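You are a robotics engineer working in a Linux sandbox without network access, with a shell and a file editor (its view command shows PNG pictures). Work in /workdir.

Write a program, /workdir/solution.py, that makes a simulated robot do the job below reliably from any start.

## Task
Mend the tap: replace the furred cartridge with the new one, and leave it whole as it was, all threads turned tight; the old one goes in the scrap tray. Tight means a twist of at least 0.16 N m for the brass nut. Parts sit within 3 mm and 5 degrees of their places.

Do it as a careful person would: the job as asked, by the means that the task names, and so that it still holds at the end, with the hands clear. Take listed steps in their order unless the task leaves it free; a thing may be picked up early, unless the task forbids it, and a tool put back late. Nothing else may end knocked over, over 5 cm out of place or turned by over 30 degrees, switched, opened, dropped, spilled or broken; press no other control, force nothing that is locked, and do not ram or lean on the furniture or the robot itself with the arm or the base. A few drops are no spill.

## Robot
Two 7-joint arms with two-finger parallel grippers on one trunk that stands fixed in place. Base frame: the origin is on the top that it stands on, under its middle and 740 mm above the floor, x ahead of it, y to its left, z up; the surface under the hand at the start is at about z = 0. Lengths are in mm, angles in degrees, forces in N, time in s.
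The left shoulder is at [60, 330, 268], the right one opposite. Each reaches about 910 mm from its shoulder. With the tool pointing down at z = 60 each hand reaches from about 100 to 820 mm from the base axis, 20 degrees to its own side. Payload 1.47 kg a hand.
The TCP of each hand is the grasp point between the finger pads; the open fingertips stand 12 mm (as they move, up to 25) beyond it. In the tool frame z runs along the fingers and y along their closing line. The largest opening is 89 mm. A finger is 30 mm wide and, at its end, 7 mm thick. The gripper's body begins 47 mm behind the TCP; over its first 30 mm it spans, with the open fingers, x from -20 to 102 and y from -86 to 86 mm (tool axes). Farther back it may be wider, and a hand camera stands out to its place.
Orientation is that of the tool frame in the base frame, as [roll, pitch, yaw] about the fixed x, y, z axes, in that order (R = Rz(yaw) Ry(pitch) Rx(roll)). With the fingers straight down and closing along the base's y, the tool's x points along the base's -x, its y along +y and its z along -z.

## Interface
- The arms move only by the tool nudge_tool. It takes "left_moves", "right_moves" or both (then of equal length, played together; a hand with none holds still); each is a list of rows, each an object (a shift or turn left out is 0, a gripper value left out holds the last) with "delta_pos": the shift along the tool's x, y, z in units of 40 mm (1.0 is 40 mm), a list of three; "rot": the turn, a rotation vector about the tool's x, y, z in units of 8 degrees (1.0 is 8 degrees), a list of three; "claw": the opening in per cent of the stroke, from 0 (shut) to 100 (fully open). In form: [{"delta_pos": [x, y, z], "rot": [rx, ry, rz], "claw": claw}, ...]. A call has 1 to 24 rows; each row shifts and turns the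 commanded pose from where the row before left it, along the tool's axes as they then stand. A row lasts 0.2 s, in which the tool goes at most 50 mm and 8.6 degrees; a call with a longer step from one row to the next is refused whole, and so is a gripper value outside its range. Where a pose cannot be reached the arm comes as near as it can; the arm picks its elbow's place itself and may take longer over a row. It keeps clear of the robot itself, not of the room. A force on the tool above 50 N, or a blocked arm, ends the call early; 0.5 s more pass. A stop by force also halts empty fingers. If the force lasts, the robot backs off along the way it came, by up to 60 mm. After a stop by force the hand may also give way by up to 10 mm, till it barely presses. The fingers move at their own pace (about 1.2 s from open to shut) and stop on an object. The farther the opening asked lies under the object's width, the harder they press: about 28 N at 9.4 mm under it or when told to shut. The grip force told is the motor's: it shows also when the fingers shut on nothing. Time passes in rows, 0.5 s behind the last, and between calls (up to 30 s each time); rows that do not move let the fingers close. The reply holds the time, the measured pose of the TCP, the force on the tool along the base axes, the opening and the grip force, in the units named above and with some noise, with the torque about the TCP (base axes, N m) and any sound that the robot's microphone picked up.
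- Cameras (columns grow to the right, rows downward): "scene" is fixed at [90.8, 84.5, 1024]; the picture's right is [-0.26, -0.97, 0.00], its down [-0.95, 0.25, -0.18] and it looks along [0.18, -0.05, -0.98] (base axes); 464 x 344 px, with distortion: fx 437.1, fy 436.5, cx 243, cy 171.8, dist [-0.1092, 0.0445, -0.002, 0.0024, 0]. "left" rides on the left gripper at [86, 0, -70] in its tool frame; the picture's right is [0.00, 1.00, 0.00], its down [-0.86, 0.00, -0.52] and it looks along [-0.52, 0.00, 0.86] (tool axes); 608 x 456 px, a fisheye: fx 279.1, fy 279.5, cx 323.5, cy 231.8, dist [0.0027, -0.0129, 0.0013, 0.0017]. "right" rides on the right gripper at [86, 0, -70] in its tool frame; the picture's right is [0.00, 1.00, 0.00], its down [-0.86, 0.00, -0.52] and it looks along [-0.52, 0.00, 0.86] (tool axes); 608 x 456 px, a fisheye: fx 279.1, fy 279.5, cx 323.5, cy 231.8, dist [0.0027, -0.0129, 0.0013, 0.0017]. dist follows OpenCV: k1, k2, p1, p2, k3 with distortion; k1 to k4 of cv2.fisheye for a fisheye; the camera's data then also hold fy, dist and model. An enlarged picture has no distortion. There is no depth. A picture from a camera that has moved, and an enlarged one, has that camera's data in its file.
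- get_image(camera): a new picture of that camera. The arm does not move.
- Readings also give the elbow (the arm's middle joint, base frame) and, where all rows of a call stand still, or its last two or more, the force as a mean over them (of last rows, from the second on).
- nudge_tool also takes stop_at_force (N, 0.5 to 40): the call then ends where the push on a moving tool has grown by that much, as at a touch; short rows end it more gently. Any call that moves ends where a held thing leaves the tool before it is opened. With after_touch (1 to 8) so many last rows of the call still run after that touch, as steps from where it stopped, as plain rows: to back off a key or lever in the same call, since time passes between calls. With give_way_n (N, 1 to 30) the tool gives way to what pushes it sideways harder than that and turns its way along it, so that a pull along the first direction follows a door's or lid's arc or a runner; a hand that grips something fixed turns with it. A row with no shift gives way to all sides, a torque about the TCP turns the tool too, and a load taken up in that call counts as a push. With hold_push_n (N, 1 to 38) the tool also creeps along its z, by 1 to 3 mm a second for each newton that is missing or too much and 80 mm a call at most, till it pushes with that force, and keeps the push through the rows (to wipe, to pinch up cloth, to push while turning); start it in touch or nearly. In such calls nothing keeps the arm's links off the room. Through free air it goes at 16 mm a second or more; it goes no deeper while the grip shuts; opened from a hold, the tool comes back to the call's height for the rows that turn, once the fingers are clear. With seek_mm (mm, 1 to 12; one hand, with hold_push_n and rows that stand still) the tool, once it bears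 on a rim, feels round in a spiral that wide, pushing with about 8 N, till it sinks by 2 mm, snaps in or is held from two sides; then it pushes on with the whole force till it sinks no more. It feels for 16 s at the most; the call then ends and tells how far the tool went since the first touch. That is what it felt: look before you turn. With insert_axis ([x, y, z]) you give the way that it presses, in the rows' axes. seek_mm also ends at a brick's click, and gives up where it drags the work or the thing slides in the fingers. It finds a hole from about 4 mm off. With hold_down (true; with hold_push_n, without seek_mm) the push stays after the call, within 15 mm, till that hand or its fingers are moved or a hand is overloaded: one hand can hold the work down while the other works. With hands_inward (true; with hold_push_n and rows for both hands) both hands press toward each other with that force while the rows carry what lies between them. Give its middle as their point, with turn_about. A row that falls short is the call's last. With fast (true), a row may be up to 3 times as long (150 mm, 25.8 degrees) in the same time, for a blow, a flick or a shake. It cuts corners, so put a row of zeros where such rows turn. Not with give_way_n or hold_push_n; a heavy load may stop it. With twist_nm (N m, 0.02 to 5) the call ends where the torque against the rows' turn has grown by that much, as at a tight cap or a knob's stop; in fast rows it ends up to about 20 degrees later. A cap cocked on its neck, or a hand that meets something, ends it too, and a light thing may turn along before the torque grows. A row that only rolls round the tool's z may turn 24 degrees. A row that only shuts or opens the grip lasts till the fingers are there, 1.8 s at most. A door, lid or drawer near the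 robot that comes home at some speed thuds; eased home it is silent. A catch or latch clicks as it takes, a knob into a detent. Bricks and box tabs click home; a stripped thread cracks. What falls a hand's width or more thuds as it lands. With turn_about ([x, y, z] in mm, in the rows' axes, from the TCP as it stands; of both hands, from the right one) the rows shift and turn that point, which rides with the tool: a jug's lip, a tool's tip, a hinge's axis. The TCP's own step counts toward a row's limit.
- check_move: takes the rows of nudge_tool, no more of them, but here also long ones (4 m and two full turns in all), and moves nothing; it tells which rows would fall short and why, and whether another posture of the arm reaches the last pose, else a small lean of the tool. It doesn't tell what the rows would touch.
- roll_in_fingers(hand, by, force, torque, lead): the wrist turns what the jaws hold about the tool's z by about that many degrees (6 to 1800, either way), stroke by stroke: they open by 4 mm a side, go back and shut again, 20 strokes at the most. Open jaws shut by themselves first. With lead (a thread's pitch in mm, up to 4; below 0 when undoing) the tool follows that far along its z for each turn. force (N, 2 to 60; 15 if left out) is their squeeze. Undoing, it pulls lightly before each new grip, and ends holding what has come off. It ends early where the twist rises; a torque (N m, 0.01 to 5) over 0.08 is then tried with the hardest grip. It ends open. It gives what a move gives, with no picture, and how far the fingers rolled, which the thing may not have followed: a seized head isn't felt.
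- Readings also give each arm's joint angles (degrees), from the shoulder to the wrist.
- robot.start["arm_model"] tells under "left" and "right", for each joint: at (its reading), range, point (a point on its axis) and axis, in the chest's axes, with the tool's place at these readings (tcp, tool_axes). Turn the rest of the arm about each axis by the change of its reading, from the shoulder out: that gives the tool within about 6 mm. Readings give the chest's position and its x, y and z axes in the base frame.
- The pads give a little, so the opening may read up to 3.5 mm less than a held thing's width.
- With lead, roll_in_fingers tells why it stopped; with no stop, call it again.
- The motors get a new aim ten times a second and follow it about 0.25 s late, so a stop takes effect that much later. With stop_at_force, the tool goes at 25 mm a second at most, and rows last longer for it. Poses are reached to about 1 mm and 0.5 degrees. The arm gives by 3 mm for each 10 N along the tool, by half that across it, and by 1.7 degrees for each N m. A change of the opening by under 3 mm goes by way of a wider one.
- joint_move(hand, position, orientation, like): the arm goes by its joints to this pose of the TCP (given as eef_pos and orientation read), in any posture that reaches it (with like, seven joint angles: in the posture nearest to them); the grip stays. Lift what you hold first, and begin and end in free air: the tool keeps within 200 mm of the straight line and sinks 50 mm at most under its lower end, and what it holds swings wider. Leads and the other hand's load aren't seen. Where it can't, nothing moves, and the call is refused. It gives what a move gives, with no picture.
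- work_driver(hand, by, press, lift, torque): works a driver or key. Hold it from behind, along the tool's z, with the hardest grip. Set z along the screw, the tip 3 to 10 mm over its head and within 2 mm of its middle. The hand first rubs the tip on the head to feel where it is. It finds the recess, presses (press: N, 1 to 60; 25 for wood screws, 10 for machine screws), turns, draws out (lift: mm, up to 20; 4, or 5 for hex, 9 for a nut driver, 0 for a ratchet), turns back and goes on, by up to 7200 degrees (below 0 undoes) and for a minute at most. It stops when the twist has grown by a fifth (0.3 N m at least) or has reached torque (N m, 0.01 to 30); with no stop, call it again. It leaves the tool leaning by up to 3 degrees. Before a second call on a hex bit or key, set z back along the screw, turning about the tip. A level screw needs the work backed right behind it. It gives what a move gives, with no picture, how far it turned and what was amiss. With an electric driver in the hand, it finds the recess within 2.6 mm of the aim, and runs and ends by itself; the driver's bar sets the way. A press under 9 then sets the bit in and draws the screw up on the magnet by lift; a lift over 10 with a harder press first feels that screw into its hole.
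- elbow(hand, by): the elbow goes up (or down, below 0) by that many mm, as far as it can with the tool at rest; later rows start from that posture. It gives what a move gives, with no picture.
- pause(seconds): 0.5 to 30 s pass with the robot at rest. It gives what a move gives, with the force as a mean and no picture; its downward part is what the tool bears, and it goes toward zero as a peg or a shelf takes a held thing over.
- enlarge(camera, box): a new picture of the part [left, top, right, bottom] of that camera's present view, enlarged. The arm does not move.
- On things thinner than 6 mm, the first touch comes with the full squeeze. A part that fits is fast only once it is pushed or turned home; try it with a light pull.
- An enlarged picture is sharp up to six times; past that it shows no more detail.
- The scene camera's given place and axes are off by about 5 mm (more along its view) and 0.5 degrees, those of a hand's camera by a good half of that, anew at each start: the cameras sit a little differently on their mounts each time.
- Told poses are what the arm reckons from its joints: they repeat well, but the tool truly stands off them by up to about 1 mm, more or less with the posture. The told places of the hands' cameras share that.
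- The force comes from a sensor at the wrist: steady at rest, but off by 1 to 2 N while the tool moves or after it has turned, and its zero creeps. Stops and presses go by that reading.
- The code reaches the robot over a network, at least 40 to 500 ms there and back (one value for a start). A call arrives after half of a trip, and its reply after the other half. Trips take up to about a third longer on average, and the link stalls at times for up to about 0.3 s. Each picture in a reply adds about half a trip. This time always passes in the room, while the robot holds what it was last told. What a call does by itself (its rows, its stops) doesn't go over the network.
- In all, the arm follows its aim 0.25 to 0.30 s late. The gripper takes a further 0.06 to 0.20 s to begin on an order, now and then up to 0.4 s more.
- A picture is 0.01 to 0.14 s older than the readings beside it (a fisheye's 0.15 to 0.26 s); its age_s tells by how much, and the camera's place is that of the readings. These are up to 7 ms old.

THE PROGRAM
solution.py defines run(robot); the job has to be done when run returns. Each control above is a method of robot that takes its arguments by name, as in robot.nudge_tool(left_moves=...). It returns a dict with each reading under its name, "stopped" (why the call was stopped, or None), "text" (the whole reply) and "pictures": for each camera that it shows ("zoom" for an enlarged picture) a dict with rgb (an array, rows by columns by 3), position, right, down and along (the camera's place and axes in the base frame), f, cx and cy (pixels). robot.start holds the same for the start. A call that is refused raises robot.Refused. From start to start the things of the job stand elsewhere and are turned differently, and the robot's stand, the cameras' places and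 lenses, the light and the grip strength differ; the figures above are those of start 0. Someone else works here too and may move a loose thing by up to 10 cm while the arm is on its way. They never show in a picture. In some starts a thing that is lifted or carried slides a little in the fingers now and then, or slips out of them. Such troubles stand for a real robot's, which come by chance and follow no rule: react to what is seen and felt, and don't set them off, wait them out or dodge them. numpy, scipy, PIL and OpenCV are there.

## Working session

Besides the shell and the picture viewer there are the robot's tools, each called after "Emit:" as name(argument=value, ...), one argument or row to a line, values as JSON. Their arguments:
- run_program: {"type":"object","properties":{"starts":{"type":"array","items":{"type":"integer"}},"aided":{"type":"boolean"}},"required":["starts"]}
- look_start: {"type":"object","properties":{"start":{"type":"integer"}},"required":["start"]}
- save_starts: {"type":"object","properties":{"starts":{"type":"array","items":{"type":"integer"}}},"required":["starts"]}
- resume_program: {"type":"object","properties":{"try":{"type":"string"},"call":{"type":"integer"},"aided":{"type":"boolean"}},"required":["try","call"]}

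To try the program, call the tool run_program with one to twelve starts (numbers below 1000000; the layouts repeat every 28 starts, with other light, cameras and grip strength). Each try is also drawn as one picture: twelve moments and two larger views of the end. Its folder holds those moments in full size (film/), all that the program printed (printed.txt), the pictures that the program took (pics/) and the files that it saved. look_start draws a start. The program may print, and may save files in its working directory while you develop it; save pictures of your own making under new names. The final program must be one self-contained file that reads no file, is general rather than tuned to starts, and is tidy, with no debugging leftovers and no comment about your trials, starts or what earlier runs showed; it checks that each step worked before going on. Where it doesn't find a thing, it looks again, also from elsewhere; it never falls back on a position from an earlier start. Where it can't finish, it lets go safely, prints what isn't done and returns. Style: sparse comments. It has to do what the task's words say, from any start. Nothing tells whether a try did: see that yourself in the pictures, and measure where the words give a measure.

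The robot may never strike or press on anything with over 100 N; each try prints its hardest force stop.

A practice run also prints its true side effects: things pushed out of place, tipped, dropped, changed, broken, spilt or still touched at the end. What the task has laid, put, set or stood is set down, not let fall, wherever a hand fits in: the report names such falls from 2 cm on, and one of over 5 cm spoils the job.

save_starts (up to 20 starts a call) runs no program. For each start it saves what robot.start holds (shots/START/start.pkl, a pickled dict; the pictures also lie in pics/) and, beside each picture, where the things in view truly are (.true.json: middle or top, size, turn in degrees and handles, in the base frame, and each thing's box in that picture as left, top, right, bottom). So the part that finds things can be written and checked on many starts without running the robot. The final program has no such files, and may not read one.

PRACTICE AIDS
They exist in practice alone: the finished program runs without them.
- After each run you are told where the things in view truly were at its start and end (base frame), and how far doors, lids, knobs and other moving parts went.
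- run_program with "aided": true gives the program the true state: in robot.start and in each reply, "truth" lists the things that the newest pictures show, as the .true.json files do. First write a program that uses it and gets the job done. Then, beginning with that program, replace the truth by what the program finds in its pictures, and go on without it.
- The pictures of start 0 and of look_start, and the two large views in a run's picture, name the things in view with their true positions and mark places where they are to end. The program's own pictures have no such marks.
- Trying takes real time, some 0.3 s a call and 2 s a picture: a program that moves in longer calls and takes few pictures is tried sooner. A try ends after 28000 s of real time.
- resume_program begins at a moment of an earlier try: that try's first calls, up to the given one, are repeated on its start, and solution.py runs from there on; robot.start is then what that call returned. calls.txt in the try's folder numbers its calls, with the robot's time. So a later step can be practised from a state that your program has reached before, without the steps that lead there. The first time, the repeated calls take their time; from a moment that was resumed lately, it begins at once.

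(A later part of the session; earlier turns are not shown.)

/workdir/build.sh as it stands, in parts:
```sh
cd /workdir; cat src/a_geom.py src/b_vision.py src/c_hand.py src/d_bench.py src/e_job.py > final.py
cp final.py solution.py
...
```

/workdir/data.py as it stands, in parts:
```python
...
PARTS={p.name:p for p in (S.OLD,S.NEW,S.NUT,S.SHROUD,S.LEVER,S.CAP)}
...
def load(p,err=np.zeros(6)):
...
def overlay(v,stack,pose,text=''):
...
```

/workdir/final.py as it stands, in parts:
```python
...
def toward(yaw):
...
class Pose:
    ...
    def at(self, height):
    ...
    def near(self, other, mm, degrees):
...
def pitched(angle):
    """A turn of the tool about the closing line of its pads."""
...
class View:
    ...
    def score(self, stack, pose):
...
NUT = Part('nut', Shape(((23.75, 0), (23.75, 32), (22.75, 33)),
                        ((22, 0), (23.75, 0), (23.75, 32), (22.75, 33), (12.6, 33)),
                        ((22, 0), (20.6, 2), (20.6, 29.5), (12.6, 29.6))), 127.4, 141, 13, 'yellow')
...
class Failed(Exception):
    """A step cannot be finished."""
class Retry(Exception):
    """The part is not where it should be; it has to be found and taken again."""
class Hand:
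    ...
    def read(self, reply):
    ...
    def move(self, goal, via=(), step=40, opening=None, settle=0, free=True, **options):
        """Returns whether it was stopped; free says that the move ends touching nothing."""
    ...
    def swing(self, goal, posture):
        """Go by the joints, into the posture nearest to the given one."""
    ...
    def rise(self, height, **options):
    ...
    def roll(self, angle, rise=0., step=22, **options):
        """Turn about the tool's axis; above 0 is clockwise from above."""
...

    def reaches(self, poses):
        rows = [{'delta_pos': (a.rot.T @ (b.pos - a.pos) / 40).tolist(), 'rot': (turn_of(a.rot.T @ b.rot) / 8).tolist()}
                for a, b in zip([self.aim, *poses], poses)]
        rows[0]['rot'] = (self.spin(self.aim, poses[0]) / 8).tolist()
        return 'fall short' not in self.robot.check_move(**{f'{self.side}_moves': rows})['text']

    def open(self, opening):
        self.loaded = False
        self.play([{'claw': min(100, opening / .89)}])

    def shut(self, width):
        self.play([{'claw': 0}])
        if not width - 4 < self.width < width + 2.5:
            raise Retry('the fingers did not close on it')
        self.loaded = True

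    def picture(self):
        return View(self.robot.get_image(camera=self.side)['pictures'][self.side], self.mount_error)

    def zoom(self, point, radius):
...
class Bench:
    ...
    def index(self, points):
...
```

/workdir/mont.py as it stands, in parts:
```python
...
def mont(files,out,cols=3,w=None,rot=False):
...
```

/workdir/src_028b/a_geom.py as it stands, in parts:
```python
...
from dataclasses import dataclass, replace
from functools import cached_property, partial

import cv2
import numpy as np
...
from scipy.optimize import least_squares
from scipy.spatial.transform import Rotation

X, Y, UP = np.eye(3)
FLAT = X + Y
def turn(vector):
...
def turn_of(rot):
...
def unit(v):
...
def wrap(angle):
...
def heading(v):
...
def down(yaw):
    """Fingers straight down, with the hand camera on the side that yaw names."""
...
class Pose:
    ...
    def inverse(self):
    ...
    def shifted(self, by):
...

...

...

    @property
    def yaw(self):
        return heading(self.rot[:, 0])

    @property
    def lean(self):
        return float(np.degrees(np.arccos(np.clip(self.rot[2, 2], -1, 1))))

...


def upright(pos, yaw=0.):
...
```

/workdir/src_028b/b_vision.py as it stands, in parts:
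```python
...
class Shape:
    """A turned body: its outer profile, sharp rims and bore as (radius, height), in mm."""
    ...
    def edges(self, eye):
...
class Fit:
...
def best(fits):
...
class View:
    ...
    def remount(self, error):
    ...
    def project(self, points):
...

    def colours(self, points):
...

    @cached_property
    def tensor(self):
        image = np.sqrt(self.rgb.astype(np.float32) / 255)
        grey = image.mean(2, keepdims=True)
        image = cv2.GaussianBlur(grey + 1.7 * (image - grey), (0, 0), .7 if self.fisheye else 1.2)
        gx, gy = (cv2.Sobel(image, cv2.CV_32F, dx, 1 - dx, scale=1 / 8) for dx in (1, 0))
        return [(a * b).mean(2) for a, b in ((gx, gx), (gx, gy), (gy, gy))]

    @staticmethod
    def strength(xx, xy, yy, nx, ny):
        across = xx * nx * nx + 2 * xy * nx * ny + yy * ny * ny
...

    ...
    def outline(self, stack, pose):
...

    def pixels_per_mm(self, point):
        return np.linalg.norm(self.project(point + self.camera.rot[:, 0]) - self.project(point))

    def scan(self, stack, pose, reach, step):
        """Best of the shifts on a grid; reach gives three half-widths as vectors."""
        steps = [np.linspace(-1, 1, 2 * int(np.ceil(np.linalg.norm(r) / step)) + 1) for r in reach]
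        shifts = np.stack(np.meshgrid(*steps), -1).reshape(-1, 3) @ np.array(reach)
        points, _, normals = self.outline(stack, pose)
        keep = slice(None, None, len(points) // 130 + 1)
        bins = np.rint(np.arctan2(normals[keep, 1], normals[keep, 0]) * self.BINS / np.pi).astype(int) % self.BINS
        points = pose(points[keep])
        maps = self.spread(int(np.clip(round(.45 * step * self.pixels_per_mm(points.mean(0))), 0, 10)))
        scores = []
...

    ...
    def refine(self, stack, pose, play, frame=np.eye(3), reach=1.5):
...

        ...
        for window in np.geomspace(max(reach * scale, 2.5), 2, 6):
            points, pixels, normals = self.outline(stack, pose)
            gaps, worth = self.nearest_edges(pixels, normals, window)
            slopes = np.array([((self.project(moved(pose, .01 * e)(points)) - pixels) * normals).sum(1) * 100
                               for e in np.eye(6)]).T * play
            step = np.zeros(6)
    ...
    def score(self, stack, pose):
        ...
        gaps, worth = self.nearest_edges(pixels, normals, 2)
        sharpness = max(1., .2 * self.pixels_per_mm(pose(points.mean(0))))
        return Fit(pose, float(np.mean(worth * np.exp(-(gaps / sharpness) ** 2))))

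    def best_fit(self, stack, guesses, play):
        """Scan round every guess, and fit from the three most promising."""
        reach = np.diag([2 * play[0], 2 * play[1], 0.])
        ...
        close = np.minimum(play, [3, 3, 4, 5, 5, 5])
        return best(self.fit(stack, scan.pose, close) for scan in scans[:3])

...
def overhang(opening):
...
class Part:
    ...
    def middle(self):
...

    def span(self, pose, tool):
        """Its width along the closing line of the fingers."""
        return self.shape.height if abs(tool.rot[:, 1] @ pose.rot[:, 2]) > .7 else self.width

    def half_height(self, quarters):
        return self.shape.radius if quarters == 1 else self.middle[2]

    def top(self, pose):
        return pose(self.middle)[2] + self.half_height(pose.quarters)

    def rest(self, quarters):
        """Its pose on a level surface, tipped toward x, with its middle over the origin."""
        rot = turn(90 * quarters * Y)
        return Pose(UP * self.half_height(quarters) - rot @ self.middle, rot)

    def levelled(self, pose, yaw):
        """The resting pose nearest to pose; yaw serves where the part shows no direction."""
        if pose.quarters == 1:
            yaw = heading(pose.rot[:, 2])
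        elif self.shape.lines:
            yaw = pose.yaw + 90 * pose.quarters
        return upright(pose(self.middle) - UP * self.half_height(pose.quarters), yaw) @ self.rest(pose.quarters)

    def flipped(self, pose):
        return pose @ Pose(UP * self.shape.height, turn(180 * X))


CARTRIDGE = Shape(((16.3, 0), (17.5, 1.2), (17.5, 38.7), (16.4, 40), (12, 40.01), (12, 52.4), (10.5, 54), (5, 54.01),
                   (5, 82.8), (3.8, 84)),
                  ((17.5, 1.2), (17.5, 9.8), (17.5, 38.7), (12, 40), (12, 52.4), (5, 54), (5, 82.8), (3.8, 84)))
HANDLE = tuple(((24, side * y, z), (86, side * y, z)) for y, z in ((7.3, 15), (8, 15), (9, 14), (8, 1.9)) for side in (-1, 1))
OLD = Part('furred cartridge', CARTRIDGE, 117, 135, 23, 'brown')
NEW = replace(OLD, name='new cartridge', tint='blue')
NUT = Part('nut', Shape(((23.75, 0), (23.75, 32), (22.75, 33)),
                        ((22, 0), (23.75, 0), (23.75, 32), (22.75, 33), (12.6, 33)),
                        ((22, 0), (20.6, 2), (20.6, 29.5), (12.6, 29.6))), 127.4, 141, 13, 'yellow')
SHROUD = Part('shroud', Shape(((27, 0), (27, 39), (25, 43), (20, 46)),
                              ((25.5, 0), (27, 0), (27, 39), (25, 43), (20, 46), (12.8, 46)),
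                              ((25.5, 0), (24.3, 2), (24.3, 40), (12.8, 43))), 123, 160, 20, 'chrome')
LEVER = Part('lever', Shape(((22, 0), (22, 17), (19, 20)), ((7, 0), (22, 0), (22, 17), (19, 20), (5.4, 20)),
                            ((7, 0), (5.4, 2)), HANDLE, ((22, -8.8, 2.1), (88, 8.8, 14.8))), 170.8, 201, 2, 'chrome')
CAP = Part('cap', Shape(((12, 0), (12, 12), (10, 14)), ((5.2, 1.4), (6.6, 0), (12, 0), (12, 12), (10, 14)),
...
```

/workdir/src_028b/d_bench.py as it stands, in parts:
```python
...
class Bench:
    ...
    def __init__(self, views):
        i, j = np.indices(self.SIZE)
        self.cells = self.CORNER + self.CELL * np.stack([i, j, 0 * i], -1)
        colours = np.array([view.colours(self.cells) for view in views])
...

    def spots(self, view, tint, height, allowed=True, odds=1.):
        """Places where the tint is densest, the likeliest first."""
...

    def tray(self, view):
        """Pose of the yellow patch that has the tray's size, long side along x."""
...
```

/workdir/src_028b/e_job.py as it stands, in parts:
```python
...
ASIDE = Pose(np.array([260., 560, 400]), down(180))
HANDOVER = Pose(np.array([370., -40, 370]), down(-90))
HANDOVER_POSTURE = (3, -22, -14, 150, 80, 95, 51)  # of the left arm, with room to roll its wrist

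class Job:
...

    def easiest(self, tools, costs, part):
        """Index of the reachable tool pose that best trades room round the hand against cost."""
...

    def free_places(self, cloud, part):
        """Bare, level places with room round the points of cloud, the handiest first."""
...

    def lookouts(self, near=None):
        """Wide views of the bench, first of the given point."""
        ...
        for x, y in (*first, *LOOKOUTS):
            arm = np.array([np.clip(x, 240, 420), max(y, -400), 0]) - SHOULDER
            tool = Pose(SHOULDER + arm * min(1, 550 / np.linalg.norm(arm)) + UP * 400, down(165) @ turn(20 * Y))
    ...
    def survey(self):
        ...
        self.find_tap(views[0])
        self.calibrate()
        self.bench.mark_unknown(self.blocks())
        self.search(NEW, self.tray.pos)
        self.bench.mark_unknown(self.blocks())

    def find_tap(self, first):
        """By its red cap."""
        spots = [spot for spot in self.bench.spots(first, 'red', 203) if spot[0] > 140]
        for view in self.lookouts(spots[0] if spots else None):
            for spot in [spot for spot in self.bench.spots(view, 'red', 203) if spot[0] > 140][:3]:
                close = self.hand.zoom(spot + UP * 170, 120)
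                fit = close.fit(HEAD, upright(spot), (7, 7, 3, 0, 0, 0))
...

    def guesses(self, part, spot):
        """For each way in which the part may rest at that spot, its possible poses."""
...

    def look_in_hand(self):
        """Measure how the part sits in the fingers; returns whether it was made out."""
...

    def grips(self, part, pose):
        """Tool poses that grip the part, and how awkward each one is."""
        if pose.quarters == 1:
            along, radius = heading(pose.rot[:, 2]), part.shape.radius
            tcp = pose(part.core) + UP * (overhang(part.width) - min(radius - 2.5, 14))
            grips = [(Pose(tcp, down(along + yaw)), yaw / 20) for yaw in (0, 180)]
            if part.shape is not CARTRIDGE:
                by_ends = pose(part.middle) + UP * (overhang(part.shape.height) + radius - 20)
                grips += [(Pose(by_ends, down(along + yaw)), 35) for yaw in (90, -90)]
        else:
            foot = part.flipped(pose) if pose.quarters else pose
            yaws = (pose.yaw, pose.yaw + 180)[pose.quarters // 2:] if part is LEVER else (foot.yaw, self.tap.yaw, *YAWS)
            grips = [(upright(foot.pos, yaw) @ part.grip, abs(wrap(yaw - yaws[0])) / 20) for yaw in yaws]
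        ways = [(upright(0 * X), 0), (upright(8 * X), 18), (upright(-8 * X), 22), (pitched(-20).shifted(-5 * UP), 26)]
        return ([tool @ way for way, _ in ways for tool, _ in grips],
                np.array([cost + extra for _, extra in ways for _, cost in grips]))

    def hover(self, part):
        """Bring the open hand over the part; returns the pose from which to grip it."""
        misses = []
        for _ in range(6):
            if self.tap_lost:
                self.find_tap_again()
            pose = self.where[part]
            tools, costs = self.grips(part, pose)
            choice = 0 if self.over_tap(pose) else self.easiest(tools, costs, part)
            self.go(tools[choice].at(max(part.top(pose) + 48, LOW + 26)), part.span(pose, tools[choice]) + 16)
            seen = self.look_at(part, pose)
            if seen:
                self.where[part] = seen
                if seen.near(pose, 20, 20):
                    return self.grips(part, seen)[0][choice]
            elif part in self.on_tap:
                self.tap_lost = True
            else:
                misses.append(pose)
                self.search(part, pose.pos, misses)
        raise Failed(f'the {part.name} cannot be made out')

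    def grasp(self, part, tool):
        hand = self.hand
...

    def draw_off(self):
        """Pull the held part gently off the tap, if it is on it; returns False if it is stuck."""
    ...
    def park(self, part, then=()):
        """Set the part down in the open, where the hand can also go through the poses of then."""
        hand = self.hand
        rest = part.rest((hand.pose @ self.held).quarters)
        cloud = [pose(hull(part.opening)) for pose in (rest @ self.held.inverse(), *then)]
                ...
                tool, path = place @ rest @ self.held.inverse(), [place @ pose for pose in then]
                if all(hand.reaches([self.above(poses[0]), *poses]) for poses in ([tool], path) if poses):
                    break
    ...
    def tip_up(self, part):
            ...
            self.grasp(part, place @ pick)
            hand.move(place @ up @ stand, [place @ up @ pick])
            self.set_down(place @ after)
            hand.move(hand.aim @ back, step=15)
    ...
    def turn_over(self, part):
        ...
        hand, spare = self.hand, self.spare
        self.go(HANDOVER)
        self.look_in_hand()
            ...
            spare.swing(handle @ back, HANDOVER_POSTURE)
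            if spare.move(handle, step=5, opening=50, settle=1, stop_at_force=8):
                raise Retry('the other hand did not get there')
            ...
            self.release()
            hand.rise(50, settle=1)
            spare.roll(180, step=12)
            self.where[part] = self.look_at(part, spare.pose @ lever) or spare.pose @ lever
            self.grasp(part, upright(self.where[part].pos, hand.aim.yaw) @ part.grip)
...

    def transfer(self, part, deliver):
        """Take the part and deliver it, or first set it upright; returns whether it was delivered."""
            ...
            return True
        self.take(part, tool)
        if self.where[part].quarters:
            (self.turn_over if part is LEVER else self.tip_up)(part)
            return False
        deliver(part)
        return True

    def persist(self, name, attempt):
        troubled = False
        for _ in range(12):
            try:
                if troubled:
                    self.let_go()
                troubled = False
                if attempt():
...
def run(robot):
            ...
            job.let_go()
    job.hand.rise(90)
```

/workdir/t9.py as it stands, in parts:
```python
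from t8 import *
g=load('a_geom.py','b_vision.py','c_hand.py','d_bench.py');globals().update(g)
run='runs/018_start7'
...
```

```bash
cd /workdir && python3 - <<'E'
import re
def sub(f, a, b, n=1):
    s=open('src/'+f).read(); assert s.count(a)>=1, (f,a); assert n!=1 or s.count(a)==1, (f,a,s.count(a)); open('src/'+f,'w').write(s.replace(a,b))
sub('a_geom.py','''
    @property
    def quarters(self):
        """0 when upright, 1 on its side, 2 upside down."""
        return round(self.lean / 90)
''','''
    def turned(self, by, point):
        """Turned by that rotation vector about a point of its own."""
        rot = turn(by) @ self.rot
        return Pose(self(point) - rot @ point, rot)
''')
sub('a_geom.py','from functools import cached_property, partial\n','from functools import cached_property, partial\nfrom itertools import product\n')
f='b_vision.py'
sub(f,'''    def pixels_per_mm(self, point):
        return np.linalg.norm(self.project(point + self.camera.rot[:, 0]) - self.project(point))
''','''    def pixels_per_mm(self, point):
        return np.linalg.norm(self.project(point + self.camera.rot[:, 0]) - self.project(point))

    @staticmethod
    def shares(pixels, scale):
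        """Weights under which edges that crowd together in the picture count as one."""
        weights = 1 / np.exp(-cdist(pixels, pixels, 'sqeuclidean') / (2.5 * scale) ** 2).sum(1)
        return weights / weights.sum()
''')
sub('a_geom.py','from scipy.spatial.transform','from scipy.spatial.distance import cdist\nfrom scipy.spatial.transform')
sub(f,'''        points, _, normals = self.outline(stack, pose)
        keep = slice(None, None, len(points) // 130 + 1)
''','''        points, pixels, normals = self.outline(stack, pose)
        scale = self.pixels_per_mm(pose(points.mean(0)))
        keep = np.searchsorted(np.cumsum(self.shares(pixels, scale)), (np.arange(120) + .5) / 120)
''')
sub(f,'round(.45 * step * self.pixels_per_mm(points.mean(0)))','round(.45 * step * scale)')
sub(f,'''        sharpness = max(1., .2 * self.pixels_per_mm(pose(points.mean(0))))
        return Fit(pose, float(np.mean(worth * np.exp(-(gaps / sharpness) ** 2))))
''','''        scale = self.pixels_per_mm(pose(points.mean(0)))
        return Fit(pose, float(self.shares(pixels, scale) @ (worth * np.exp(-(gaps / max(1., .2 * scale)) ** 2))))
''')
sub(f,'''HANDLE = tuple(((24, side * y, z), (86, side * y, z)) for y, z in ((7.3, 15), (8, 15), (9, 14), (8, 1.9)) for side in (-1, 1))''',
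'''HANDLE = (*(((24, side * y, z), (88, side * y, z)) for y, z in ((7.8, 16.8), (9, 15.6), (9, 12.2), (7.8, 11)) for side in (-1, 1)),
          *(((90, -7, z), (90, 7, z)) for z in (12.2, 15.6)))''')
sub(f,'''((22, 0), (23.75, 0), (23.75, 32), (22.75, 33), (12.6, 33)),
                        ((22, 0), (20.6, 2), (20.6, 29.5), (12.6, 29.6)))''','''((21.1, 1), (22, 0), (23.75, 0), (23.75, 32), (22.75, 33), (12.6, 33)),
                        ((22, 0), (21.1, 1), (21.1, 25), (12.6, 29.5)))''')
sub(f,'''((25.5, 0), (27, 0), (27, 39), (25, 43), (20, 46), (12.8, 46)),
                              ((25.5, 0), (24.3, 2), (24.3, 40), (12.8, 43)))''','''((24.3, 1), (25.5, 0), (27, 0), (27, 39), (25, 43), (20, 46), (12.8, 46)),
                              ((25.5, 0), (24.3, 1), (24.3, 36), (12.8, 42)))''')
sub(f,'''LEVER = Part('lever', Shape(((22, 0), (22, 17), (19, 20)), ((7, 0), (22, 0), (22, 17), (19, 20), (5.4, 20)),
                            ((7, 0), (5.4, 2)), HANDLE, ((22, -8.8, 2.1), (88, 8.8, 14.8))), 170.8, 201, 2, 'chrome')''',
'''LEVER = Lever('lever', Shape(((22, 0), (22, 17), (19, 20)), ((7, 0), (22, 0), (22, 17), (19, 20), (5.4, 20)),
                             ((7, 0), (5.4, 2)), HANDLE, ((21, -8.7, 11.3), (89.7, 8.7, 16.5))), 170.8, 201, 2, 'chrome')''')
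s=open('src/'+f).read()
a=s.index('    def span(self, pose, tool):'); b=s.index('CARTRIDGE = Shape')
s=s[:a]+'''    def span(self, pose, tool):
        """Its width along the closing line of the fingers."""
        return self.shape.height if abs(tool.rot[:, 1] @ pose.rot[:, 2]) > .7 else self.width

    def top(self, pose):
        return pose(self.corners)[:, 2].max()

    def flipped(self, pose):
        return pose @ Pose(UP * self.shape.height, turn(180 * X))

    def quarters(self, pose):
        """0 when upright, odd on its side, 2 upside down."""
        return round(pose.lean / 90)

    def attitude(self, quarters, slope=0):
        return turn((90 * quarters + slope) * Y)

    def rest(self, quarters, slope=0):
        """Its pose on a level surface, with its middle over the origin."""
        pose = Pose(0 * X, self.attitude(quarters, slope))
        return pose.shifted(-pose(self.middle) * FLAT - UP * pose(self.corners)[:, 2].min())

    def rests(self, sloping):
        """The poses in which it may come to lie, on the level or else propped on something."""
        if sloping:
            ways = product([self.rest(0, slope) for slope in (22, 45, 68, 112, 135, 158)], range(0, 360, 12))
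        else:
            ways = [(self.rest(0), 0), (self.rest(2), 0), *product([self.rest(1)], range(0, 360, 8))]
        return [upright(0 * X, yaw) @ rest for rest, yaw in ways]

    def levelled(self, pose, yaw):
        """The level pose nearest to pose; yaw serves where the part shows no direction."""
        quarters = self.quarters(pose)
        rot = turn(UP * (heading(pose.rot[:, 2]) if quarters == 1 else yaw)) @ self.attitude(quarters)
        return Pose(pose(self.core) - rot @ self.core, rot)

    def slant(self, pose):
        """The rotation vector from the level pose to pose."""
        axis = np.cross(self.levelled(pose, 0).rot[:, 2], pose.rot[:, 2])
        return unit(axis) * np.degrees(np.arcsin(np.linalg.norm(axis)))

    def slopes(self, pose):
        return np.linalg.norm(self.slant(pose)) > 7

    def tilt(self, pose):
        """The motion from the level pose to pose, unless that is slight."""
        return upright(0 * X).turned(self.slant(pose) * self.slopes(pose), pose(self.core))

    def grips(self, pose, yaws):
        """Tool poses that grip it in the level pose, each with how awkward it is."""
        if self.quarters(pose) != 1:
            foot = pose(self.middle) - UP * self.middle[2]
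            return [(upright(foot, yaw) @ self.grip, abs(wrap(yaw - yaws[0])) / 20) for yaw in yaws]
        along, radius = heading(pose.rot[:, 2]), self.shape.radius
        across = pose(self.core) + UP * (overhang(self.width) - min(radius - 2.5, 14))
        by_ends = pose(self.middle) + UP * (overhang(self.shape.height) + radius - 20)
        grips = [(Pose(across, down(along + yaw)), yaw / 20) for yaw in (0, 180)]
        return grips + [(Pose(by_ends, down(along + yaw)), 35) for yaw in (90, -90) if self.shape.height < 60]


class Lever(Part):
    """A hub with a handle along x; it lies on its side, or upside down, when rolled about that."""

    def by_handle(self, pose, tool):
        return pose.inverse()(tool(15 * UP))[0] > 30

    def span(self, pose, tool):
        return 18 if self.by_handle(pose, tool) else super().span(pose, tool)

    def quarters(self, pose):
        return round(np.degrees(np.arctan2(pose.rot[2, 1], pose.rot[2, 2])) / 90) % 4

    def attitude(self, quarters, slope=0):
        return turn(slope * Y) @ turn(90 * quarters * X)

    def rests(self, sloping):
        ways = product(range(4), (-45, -30, -15, 10, 27)) if sloping else ((0, 0), (2, 0))
        return [upright(0 * X, yaw) @ rest for rest in [self.rest(*way) for way in ways] for yaw in range(0, 360, 8)]

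    def levelled(self, pose, yaw):
        rot = turn(UP * pose.yaw) @ self.attitude(self.quarters(pose))
        return Pose(pose(self.core) - rot @ self.core, rot)

    def slant(self, pose):
        return turn_of(pose.rot @ self.levelled(pose, 0).rot.T)

    def grips(self, pose, yaws):
        quarters, hub = self.quarters(pose), pose(self.core)
        if quarters % 2:
            return [(Pose(hub + UP * (overhang(20) - 10), down(pose.yaw + 180)), 0)]
        ahead, behind = (0, 60) if quarters == 0 else (60, 0)
        holds = [(hub - UP * 10 + self.grip.pos, 0), *((pose([x, 0, 14]) + UP * (overhang(18) - 4), x) for x in (50, 72))]
        return [(Pose(tcp, down(pose.yaw + yaw)), cost + extra)
                for tcp, cost in holds for yaw, extra in ((0, ahead / 6), (180, behind / 6))]


'''+s[b:]
open('src/'+f,'w').write(s)
E
grep -n "quarters\|half_height" src/*.py | grep -v b_vision
```

```text
src/e_job.py:40:            if pose.quarters == 1:
src/e_job.py:197:        for quarters in {LEVER: (0, 2), OLD: (0, 1), NEW: (0, 1)}.get(part, (0, 1, 2)):
src/e_job.py:198:            rest = part.rest(quarters)
src/e_job.py:199:            yaws = range(0, 360, 8) if quarters == 1 or part is LEVER else [self.tap.yaw]
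src/e_job.py:279:        if pose.quarters == 1:
src/e_job.py:287:            foot = part.flipped(pose) if pose.quarters else pose
src/e_job.py:288:            yaws = (pose.yaw, pose.yaw + 180)[pose.quarters // 2:] if part is LEVER else (foot.yaw, self.tap.yaw, *YAWS)
src/e_job.py:366:        rest = part.rest((hand.pose @ self.held).quarters)
src/e_job.py:388:        for quarters in range(self.where[part].quarters, 0, -1):
src/e_job.py:389:            before, after = part.rest(quarters), part.rest(quarters - 1)
src/e_job.py:597:        if self.where[part].quarters:
src/e_job.py:618:        yield 'stand the new cartridge up', lambda: not self.where[NEW].quarters or self.transfer(NEW, self.park)
```

```bash
cd /workdir && cat > ed.py <<'E'
def sub(f, a, b, n=1):
    s=open('src/'+f).read(); assert s.count(a)>=1, (f,a); assert n!=1 or s.count(a)==1, (f,a,s.count(a)); open('src/'+f,'w').write(s.replace(a,b))
def block(f, a, b, new):
    s=open('src/'+f).read(); i=s.index(a); j=s.index(b,i+1) if b else len(s); open('src/'+f,'w').write(s[:i]+new+s[j:])
E
python3 - <<'E'
from ed import *
f='b_vision.py'
block(f,'    @property\n    def corners','    @property\n    def grip(','''    @cached_property
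    def corners(self):
        rings = [r * toward(a) + UP * z for r, z in self.shape.profile for a in range(0, 360, 45)]
        return np.array([*rings, *product(*zip(*self.shape.bar))])

    @property
    def squat(self):
        return self.shape.height < self.width

''')
block(f,'        if sloping:\n            ways = product([self.rest(0, slope)','        return [upright(0 * X, yaw) @ rest for rest, yaw','''        if sloping:
            ways = product([self.rest(0, slope) for slope in (22, 45, 68, 112, *(135, 158) * self.squat)], range(0, 360, 12))
        else:
            ways = [(self.rest(0), 0), (self.rest(2 * self.squat), 0), *product([self.rest(1)], range(0, 360, 8))]
''')
sub(f,'for yaw in (90, -90) if self.shape.height < 60]','for yaw in (90, -90) if self.squat]')
block(f,'        ahead, behind =','\n\nCARTRIDGE = Shape','''        holds = [(hub + UP * (self.grip.pos[2] - 10), 0)]
        holds += [(pose(self.core + x * X) + UP * (overhang(18) - 7), x) for x in (50, 60, 72)]
        return [(Pose(tcp, down(pose.yaw + 90 * quarters + yaw)), cost + yaw / 5) for tcp, cost in holds for yaw in (0, 180)]
''')
sub(f,'''        return best(self.fit(stack, scan.pose, close) for scan in scans[:3])''','''        return best(self.fit(stack, scan.pose, close) for scan in scans[:3 + len(scans) // 150])''')
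sub(f,'fit from the three most promising','fit from the most promising')

f='d_bench.py'
sub(f,'''        i, j = np.indices(self.SIZE)
''','''        self.views = views
        i, j = np.indices(self.SIZE)
''')
block(f,'    def spots(','    def tray(','''    def changed(self, view, height):
        """Where the view differs from the survey's picture from the same place; None without such a picture."""
        for before in self.views:
            if before.told.near(view.told, 6, 2):
                change = view.colours(self.cells + UP * height) - before.colours(self.cells + UP * height)
                change -= np.nanmedian(change, (0, 1))
                return ndimage.binary_opening((np.hypot(change[..., 0], change[..., 1]) > .15) | (np.abs(change[..., 2]) > .4))
        return None

    def foreign(self, view, height):
        """Where the view shows neither table nor board nor tray."""
        warmth, yellow, light = self.tones(view, self.cells + UP * height)
        return (np.abs(warmth - .45) < .25) | (yellow < -.15) | ((light < -.6) & (warmth > .2) & (yellow < .12))

    def spots(self, marks, odds=1.):
        """Places where the marks are densest, the likeliest first."""
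        density = ndimage.gaussian_filter(1. * marks, 12 / self.CELL)
        peaks = (density == ndimage.maximum_filter(density, 11)) & (density > .02)
        return self.cells[peaks][np.argsort(-(density * odds)[peaks])]

''')

f='e_job.py'
sub(f,"            if pose.quarters == 1:\n                blocks.append","            if part.quarters(pose) == 1 and part is not LEVER:\n                blocks.append")
block(f,'    def easiest(','    def free_places','''    def reaches(self, poses):
        """With the wrist low and close to the shoulder, the forearm would come down on the bench."""
        wrists = np.array([pose(-250 * UP) for pose in poses])
        cramped = (wrists[:, 2] < 200) & (np.linalg.norm((wrists - SHOULDER) * FLAT, axis=1) < 275)
        return not cramped.any() and self.hand.reaches([self.above(poses[0]), *poses])

    def easiest(self, tools, costs, part, floor=0.):
        """Index of the reachable tool pose that best trades room round the hand against cost."""
        hulls = np.array([tool(hull(part.span(self.where[part], tool) + 16)) for tool in tools])
        room = self.bench.room(hulls, self.blocks(but=part))
        sunk = np.maximum(floor - hulls[..., 2].min(1), 0)
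        bumped = np.array([sum(tool.near(bump, 5, 20) for bump in self.bumps) for tool in tools])
        for i in np.argsort(costs + 60 * bumped + 10 * (np.maximum(5 - room, 0) + sunk) - np.minimum(room, 25))[:40]:
            if self.reaches([tools[i]]):
                return i
        raise Failed(f'the {part.name} is out of reach')

''')
block(f,'    def lookouts(','            arm = np.array','''    def lookouts(self, near=None, surveyed_first=False):
        """Wide views of the bench: of the given point, from the two places of the survey, and from others."""
        close = [] if near is None else [near[:2] + [55, 0]]
        surveyed = sorted(LOOKOUTS[:2], key=lambda place: np.linalg.norm(place - close[0]) if close else 0)
        for x, y in (*(surveyed + close if surveyed_first else close + surveyed), *LOOKOUTS[2:]):
''')
sub(f,'''        self.calibrate()
        self.bench.mark_unknown(self.blocks())
''','''        self.calibrate()
        for view in views:
            view.remount(self.hand.mount_error)
        self.bench = Bench(views)
        self.bench.mark_unknown(self.blocks())
''')
block(f,'''        spots = [spot for spot in self.bench.spots(first''','''                close = self.hand.zoom(spot + UP * 170''','''        def red_spots(view):
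            return [spot for spot in self.bench.spots(self.bench.tinted(view, 'red', 203)) if spot[0] > 140][:3]

        for view in self.lookouts(next(iter(red_spots(first)), None)):
            for spot in red_spots(view):
''')
block(f,'    def guesses(','    def look_in_hand','''    def identify(self, part, point, sure):
        """The best fit of the part to what lies in line with the point, at rest on the level or else sloping."""
        view = self.hand.zoom(point, part.extent + 45)
        ray = view.camera.pos - point
        raised = min(block.distance(point) for block in (self.blocks()[0], *self.tray_walls())) < 30
        play, fits = (8 + part.extent / 4,) * 2 + (5, 5, 5, 5), []
        for sloping, floor in product((False, True), (6, 40) if raised else (6,)):
            rests = [rest.shifted(UP * floor) for rest in part.rests(sloping)]
            rests = [rest.shifted(FLAT * (point + ray * (rest(part.middle) - point)[2] / ray[2])) for rest in rests]
            fit = view.best_fit(part.stack, rests, play)
            fits.append(Fit(fit.pose, fit.match - .04 * sloping))
            if fit.match > sure:
                break
        return best(fits)

    def search(self, part, near, misses=()):
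        """Look for the part all over the bench: by its colour and by what has changed, then by its edges."""
        bench = self.bench
        allowed = np.all([block.distance(bench.cells) > 5 for block in self.part_blocks(part)], 0)
        odds = np.where(bench.unknown_room > 0, 1, .2) / (1 + (bench.distance(near) / 150) ** 2)
        height = min(part.shape.height, 25) + 4
        fits, sure = [], .5 if part is LEVER else .62
        for count, view in enumerate(self.lookouts(near, surveyed_first=part is not NEW)):
            self.tray = bench.tray(view) or self.tray
            marks, changed = bench.tinted(view, part.tint, height), bench.changed(view, height)
            if changed is not None:
                marks = marks + .5 * (changed & bench.foreign(view, height))
                odds[~ndimage.binary_dilation(changed, iterations=3)] *= .1
            for spot in bench.spots(marks * allowed, odds)[:3]:
                fit = self.identify(part, spot + UP * height, sure)
                core = fit.pose(part.core)
                fits.append(Fit(fit.pose, fit.match * .7 ** sum(np.linalg.norm(core - miss(part.core)) < 12 for miss in misses)))
                odds[bench.distance(spot) < 35] *= .4
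                if fits[-1].match > sure:
                    break
            if fits and best(fits).match > max(sure - .03 - .04 * count, .4):
                self.where[part] = best(fits).pose
                self.strays = [block for block in self.strays if block.distance(self.where[part].pos) > 20]
                return
            odds[ndimage.binary_erosion(np.isfinite(bench.bare(view)), iterations=4)] *= .2
        raise Failed(f'the {part.name} was not found')

    def look_at(self, part, pose):
        """The part's pose if it is near the given one, either way up; else None."""
        view = self.hand.zoom(pose(part.middle), part.extent + 16)
        guesses = [pose, pose.at(part.entry - 4) if self.over_tap(pose) else part.flipped(pose)]
        fit = best(view.measure(part, guess, (5, 5, depth, 1.5, 1.5, 4)) for guess in guesses for depth in (.8, 3))
        if not self.over_tap(pose) and (fit.match < .55 or part.slopes(fit.pose)):
            guesses = [guess.turned(by, part.middle) for guess in guesses for by in product((-12, -6, 0, 6, 12), repeat=3)]
            fit = best([fit, view.best_fit(part.stack, guesses, (8, 8, 5, 4, 4, 4))])
        return fit.pose if fit.match > GOOD else None

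''')
block(f,'    def grips(self, part, pose):','    def draw_off','''    def grips(self, part, pose):
        """Tool poses that grip the part, and how awkward each one is."""
        level, tilt = part.levelled(pose, pose.yaw), part.tilt(pose)
        ways = [(upright(0 * X), 0), (upright(8 * X), 18), (upright(-8 * X), 22)]
        ways += [(pitched(angle).shifted(-5 * UP), 30) for angle in (-20, 20)]
        grips = [(tilt @ tool @ way, cost + extra)
                 for way, extra in ways for tool, cost in part.grips(level, (pose.yaw, self.tap.yaw, *YAWS))]
        return [tool for tool, _ in grips], np.array([cost + max(150 - tool.lean, 0) for tool, cost in grips])

    def hover(self, part):
        """Bring the open hand over the part; returns the pose from which to grip it."""
        misses = []
        for _ in range(6):
            if self.tap_lost:
                self.find_tap_again()
            pose = self.where[part]
            tools, costs = self.grips(part, pose)
            choice = 0 if self.over_tap(pose) else self.easiest(tools, costs, part, pose(part.corners)[:, 2].min())
            tool = tools[choice]
            sight = tool @ upright(X * (tool.inverse()(pose(part.middle))[0] - part.middle[0]))
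            back = (max(part.top(pose) + 48, LOW + 26) - sight.pos[2]) / sight.rot[2, 2]
            sight = sight @ upright(back * UP)
            self.go(sight if self.over_tap(pose) else self.above(sight), part.span(pose, tool) + 16)
            seen = self.look_at(part, pose)
            if seen:
                self.where[part] = seen
                if seen.near(pose, 20, 20) and part.quarters(seen) == part.quarters(pose):
                    return self.grips(part, seen)[0][choice]
            elif part in self.on_tap:
                self.tap_lost = True
            else:
                misses.append(pose)
                self.search(part, pose.pos, misses)
        raise Failed(f'the {part.name} cannot be made out')

    def grasp(self, part, tool):
        """Come in along the fingers and shut them; a touch shortly before the end only ends the way early."""
        hand, pose = self.hand, self.where[part]
        hand.move(tool @ upright(UP * (hand.aim.pos[2] - tool.pos[2]) / tool.rot[2, 2]), step=20)
        if hand.move(tool, step=5, settle=1, stop_at_force=8):
            if not hand.pose.near(tool, 6, 3):
                self.bumps.append(tool)
                raise Retry('the fingers met something')
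            hand.move(hand.aim @ upright(-1.5 * UP), step=2)
        hand.shut(part.span(pose, tool))
        tilt = part.tilt(pose)
        self.part, self.held = part, hand.pose.inverse() @ tilt @ part.levelled(pose, (tilt.inverse() @ tool).yaw)

''')
sub(f,'''        rest = part.rest((hand.pose @ self.held).quarters)
        cloud = [pose(hull(part.opening)) for pose in (rest @ self.held.inverse(), *then)]
''','''        rest = part.rest(part.quarters(Pose(0 * X, down(0)) @ self.held))
        cloud = [pose(hull(part.opening)) for pose in (rest @ self.held.inverse(), part.grips(rest, [0])[0][0], *then)]
''')
sub(f,"if all(hand.reaches([self.above(poses[0]), *poses]) for poses in ([tool], path) if poses):","if all(self.reaches(poses) for poses in ([tool], path) if poses):")
sub(f,'''        """Set the part down in the open, where the hand can also go through the poses of then."""
        hand = self.hand
''','''        """Set the part down in the open, where the hand can also go through the poses of then."""
''')
sub(f,"for quarters in range(self.where[part].quarters, 0, -1):","for quarters in range(part.quarters(self.where[part]), 0, -1):")
sub(f,'''            hand.move(place @ up @ stand, [place @ up @ pick])
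''','''            if hand.move(place @ up @ stand, [place @ up @ pick]):
                raise Retry('the arm met something')
''')
block(f,'''        self.go(HANDOVER)''','''            if spare.move(handle, step=5''','''        quarters = part.quarters(self.where[part])
        self.go(HANDOVER @ part.rest(quarters) @ self.held.inverse())
        self.look_in_hand()
        lever = hand.pose @ self.held
        handle = lever @ Pose(np.array([74, 0, 14]), turn(-90 * Y))
        back, posture = upright(-70 * UP), spare.joints
        try:
            spare.swing(handle @ back, (*HANDOVER_POSTURE, 90 * quarters - 129))
''')
sub(f,'''            hand.rise(50, settle=1)
            spare.roll(180, step=12)
''','''            hand.move(self.above(HANDOVER @ upright(-part.middle * FLAT, 180) @ part.grip, HANDOVER.pos[2] + 55),
                      [hand.aim @ upright(-40 * UP)], opening=part.opening, settle=1)
            spare.roll(90 * quarters, step=12)
''')
sub(f,'''HANDOVER = Pose(np.array([370., -40, 370]), down(-90))
HANDOVER_POSTURE = (3, -22, -14, 150, 80, 95, 51)  # of the left arm, with room to roll its wrist''','''HANDOVER = upright([370, -6, 344], 90)  # of the lever, its handle toward the left hand
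HANDOVER_POSTURE = (3, -22, -14, 150, 80, 95)''')
block(f,'''        self.take(part, tool)
        if self.where[part].quarters''','''    def persist''','''        self.take(part, tool)
        quarters = part.quarters(self.where[part])
        if not quarters and self.held.near(part.grip.inverse(), 12, 12):
            deliver(part)
            return True
        if quarters and part is not LEVER:
            self.tip_up(part)
        elif quarters and self.held.rot[0, 0] < 0 and not part.by_handle(self.where[part], tool):
            self.turn_over(part)
        else:
            self.park(part)
        return False

''')
sub(f,"lambda: not self.where[NEW].quarters or self.transfer","lambda: not NEW.quarters(self.where[NEW]) or self.transfer")
sub(f,'''    def transfer(''','''    def stand_clear(self):
        hand = self.hand
        if hand.loaded:
            hand.move(hand.aim.at(0), step=5, stop_at_force=4, free=False)
            self.release()
        hand.move(self.above(hand.aim, HIGH + 90))

    def transfer(''')
sub(f,"    job.hand.rise(90)\n","    with suppress(Retry, robot.Refused):\n        job.stand_clear()\n")
E
sh build.sh && cat > t19.py <<'E'
from data import *
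import pickle, old_final as O, time
from collections import defaultdict
rows=[(k,p,e,n,S.Pose(*q),m,l) for k,p,e,n,q,m,l in pickle.load(open('rows.pkl','rb'))]
res=defaultdict(list)
for r in rows[::2]:
    if r[5]<.4: continue
    v=load(r[1],r[2]); part=PARTS[r[3]]
    f=v.measure(part,r[4],(1,1,1,1.5,1.5,2))
    res[r[0],r[3],r[4].lean>90].append((r[5],f.match,*(f.pose.pos-r[4].pos)))
for k,a in sorted(res.items()):
    a=np.array(a); print(k,len(a),'old',np.percentile(a[:,0],[0,50]).round(2),'new',np.percentile(a[:,1],[0,50]).round(2),'dz',np.percentile(a[:,4],[0,50,100]).round(1),'dxy',np.abs(a[:,2:4]).max().round(2))
E
time python3 t19.py
```

```text
1431 solution.py
('HELD', 'cap', False) 28 old [0.68 0.75] new [0.69 0.77] dz [-0.1  0.   0.1] dxy 0.12
('HELD', 'cap', True) 7 old [0.64 0.65] new [0.64 0.69] dz [-0.6 -0.1  0. ] dxy 0.66
('HELD', 'furred cartridge', False) 6 old [0.51 0.56] new [0.54 0.59] dz [-0.   0.   0.1] dxy 0.02
('HELD', 'lever', False) 23 old [0.55 0.61] new [0.39 0.64] dz [-1.9 -0.   0.3] dxy 1.05
('HELD', 'lever', True) 3 old [0.48 0.52] new [0.52 0.56] dz [-0.9 -0.   0. ] dxy 0.93
('HELD', 'new cartridge', False) 6 old [0.57 0.61] new [0.59 0.63] dz [-0.   0.   0.1] dxy 0.02
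('HELD', 'nut', False) 12 old [0.67 0.72] new [0.33 0.73] dz [-0.5 -0.   0. ] dxy 0.26
('HELD', 'nut', True) 4 old [0.44 0.64] new [0.68 0.71] dz [-0.3 -0.2  3.5] dxy 0.87
('HELD', 'shroud', False) 16 old [0.52 0.66] new [0.56 0.67] dz [-0.  0.  0.] dxy 0.02
('HELD', 'shroud', True) 1 old [0.6 0.6] new [0.57 0.57] dz [0. 0. 0.] dxy 0.04
('SEEN', 'cap', False) 26 old [0.74 0.8 ] new [0.73 0.8 ] dz [-0.   0.   0.2] dxy 0.05
('SEEN', 'cap', True) 2 old [0.73 0.74] new [0.69 0.74] dz [-0.7 -0.3  0. ] dxy 0.48
('SEEN', 'furred cartridge', False) 13 old [0.44 0.57] new [0.47 0.57] dz [-0.5 -0.   1.2] dxy 0.09
('SEEN', 'lever', False) 36 old [0.41 0.61] new [0.58 0.66] dz [-1.6 -0.1  0.1] dxy 1.08
('SEEN', 'new cartridge', False) 10 old [0.54 0.69] new [0.53 0.7 ] dz [-0.3 -0.   0.3] dxy 0.1
('SEEN', 'nut', False) 25 old [0.43 0.72] new [0.39 0.66] dz [-0.1 -0.   1. ] dxy 0.25
('SEEN', 'nut', True) 5 old [0.62 0.69] new [0.69 0.74] dz [-0.5 -0.4 -0.2] dxy 0.19
('SEEN', 'shroud', False) 27 old [0.58 0.67] new [0.54 0.65] dz [-0.4 -0.   0.1] dxy 0.9
('SEEN', 'shroud', True) 8 old [0.64 0.67] new [0.59 0.7 ] dz [0.  0.1 0.4] dxy 0.4
real	0m40.501s
user	0m37.445s
sys	0m2.966s
```

```bash
cd /workdir && cat > t19.py <<'E'
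from data import *
import pickle
from mont import mont
rows=[(k,p,e,n,S.Pose(*q),m,l) for k,p,e,n,q,m,l in pickle.load(open('rows.pkl','rb'))]
ims=[]
for r in rows:
    if r[3] not in('nut','lever'): continue
    v=load(r[1],r[2]); part=PARTS[r[3]]
    f=S.best([v.measure(part,r[4],(1,1,1,1.5,1.5,2)),v.measure(part,r[4],(5,5,3,4,4,4))])
    if f.match<.52: print(r[1],r[5],round(f.match,2),r[6][:120]); ims.append(overlay(v,part.stack,f.pose,'%.2f/%.2f'%(r[5],f.match)))
mont([cv2.resize(i,(450,450)) for i in ims[:12]],'v/a.png',4)
E
time python3 t19.py
```

```text
runs/027_start69/pics/142_zoom 0.8 0.46 HELD nut True [-2.12  0.23 41.45] [-0.03 -7.43 -0.05] true [433.0, -385.0, 125.0] yaw 171.0 tilt 8 @229
runs/028_start85/pics/294_zoom 0.02 0.02 SEEN nut None None true [511.0, -244.0, 17.0] yaw -149.0 tilt 0 @514
runs/028_start86/pics/275_zoom 0.07 0.07 SEEN lever None None true [383.0, -388.0, 10.0] yaw -71.0 tilt 0 @518
runs/028_start87/pics/217_zoom 0.46 0.45 SEEN nut [ 502.67 -299.3    13.63] yaw 150.1 lean 0.8 true [504.0, -300.0, 17.0] yaw 39.0 tilt 180 @362
runs/028_start87/pics/224_zoom 0.43 0.41 SEEN nut None None true [504.0, -300.0, 17.0] yaw 39.0 tilt 180 @362
runs/028_start95/pics/300_zoom 0.73 0.29 HELD nut True [-0.29 -0.24 37.56] [ 0.53 -6.61  0.85] true [273.0, 22.0, 235.0] yaw 55.0 tilt 7 @541
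real	1m16.396s
user	1m12.485s
sys	0m3.991s
```

View /workdir/v/a.png

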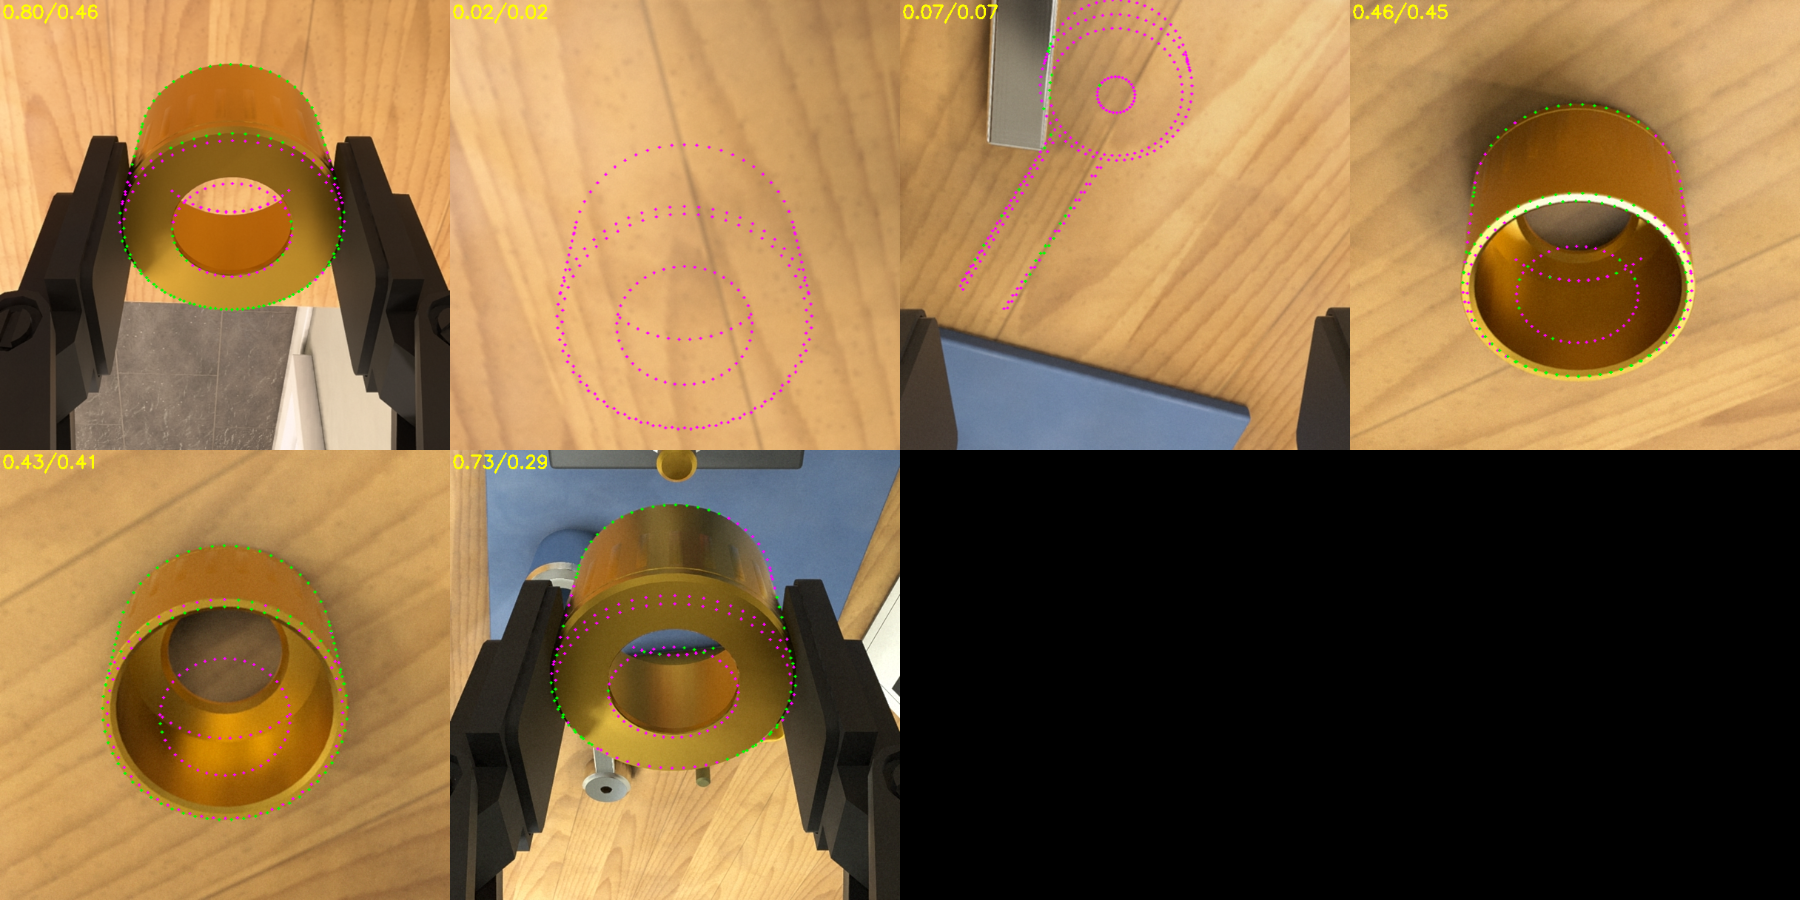

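```bash
cd /workdir && cat > t20.py <<'E'
from data import *
from t12 import job
from mont import mont
import time, sys
class H:
    def zoom(s,p,r): return s.v
ims=[]
j=job('runs/028_start87'); j.hand=H()
for n in ('217','224'):
    j.hand.v=v=load(f'runs/028_start87/pics/{n}_zoom',np.array([r for r in seen('runs/028_start87')][0][2])); t=time.time()
    p=j.look_at(S.NUT,S.upright([503.9,-300.3,0],150)@S.NUT.rest(2)); print(n,p and (p.pos.round(1),p.lean,v.score(S.NUT.stack,p).match),time.time()-t)
for st,ns in (('91',('067','068','083','070')),('92',('164','173','190','163')),('88',sys.argv[1].split(',')),('89',sys.argv[2].split(','))):
    j=job('runs/028_start'+st); j.hand=H()
    for n in ns:
        if not n: continue
        j.hand.v=v=load(f'runs/028_start{st}/pics/{n}_zoom'); t=time.time()
        f=j.identify(S.LEVER,ray(v,(304,304),24),.5); p=f.pose
        print(st,n,'%.2f'%f.match,p(S.LEVER.middle).round(1),'q',S.LEVER.quarters(p),S.LEVER.slant(p).round(),'%.0fs'%(time.time()-t))
        ims.append(cv2.resize(overlay(v,S.LEVER.stack,p,'%s %s %.2f'%(st,n,f.match)),(450,450)))
mont(ims,'v/a.png',4)
E
python3 mont.py v/b.png 10 180 $(ls runs/028_start88/pics/*_zoom.png | tail -30) $(ls runs/028_start89/pics/*_zoom.png | tail -30); python3 t20.py "" ""
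```

```text
217 (array([ 504.4, -300.3,   32.8]), 179.8564690730596, 0.7281857202770767) 0.5281269550323486
224 (array([ 504.3, -300.1,   33.3]), 179.737700693617, 0.7108312039761993) 0.45250797271728516
91 067 0.22 [312.4  28.2  85. ] q 3 [-45. -12.  -1.] 12s
91 068 0.41 [323.3  13.9  48.3] q 3 [45. 11. -0.] 11s
91 083 0.53 [323.9  13.2  46. ] q 3 [38.  9.  0.] 6s
91 070 0.31 [245.5 208.1  62.3] q 3 [-43. -23.   2.] 12s
92 164 0.46 [221.3  72.6  27.1] q 3 [ 1. -2. -0.] 6s
92 173 0.38 [229.4  75.4  46.5] q 3 [-20.  36.  -1.] 6s
92 190 0.25 [297.1  70.3   4.2] q 0 [-2. -0. -0.] 6s
92 163 0.24 [325.  122.5  64.8] q 1 [  2. -13.   0.] 12s
```

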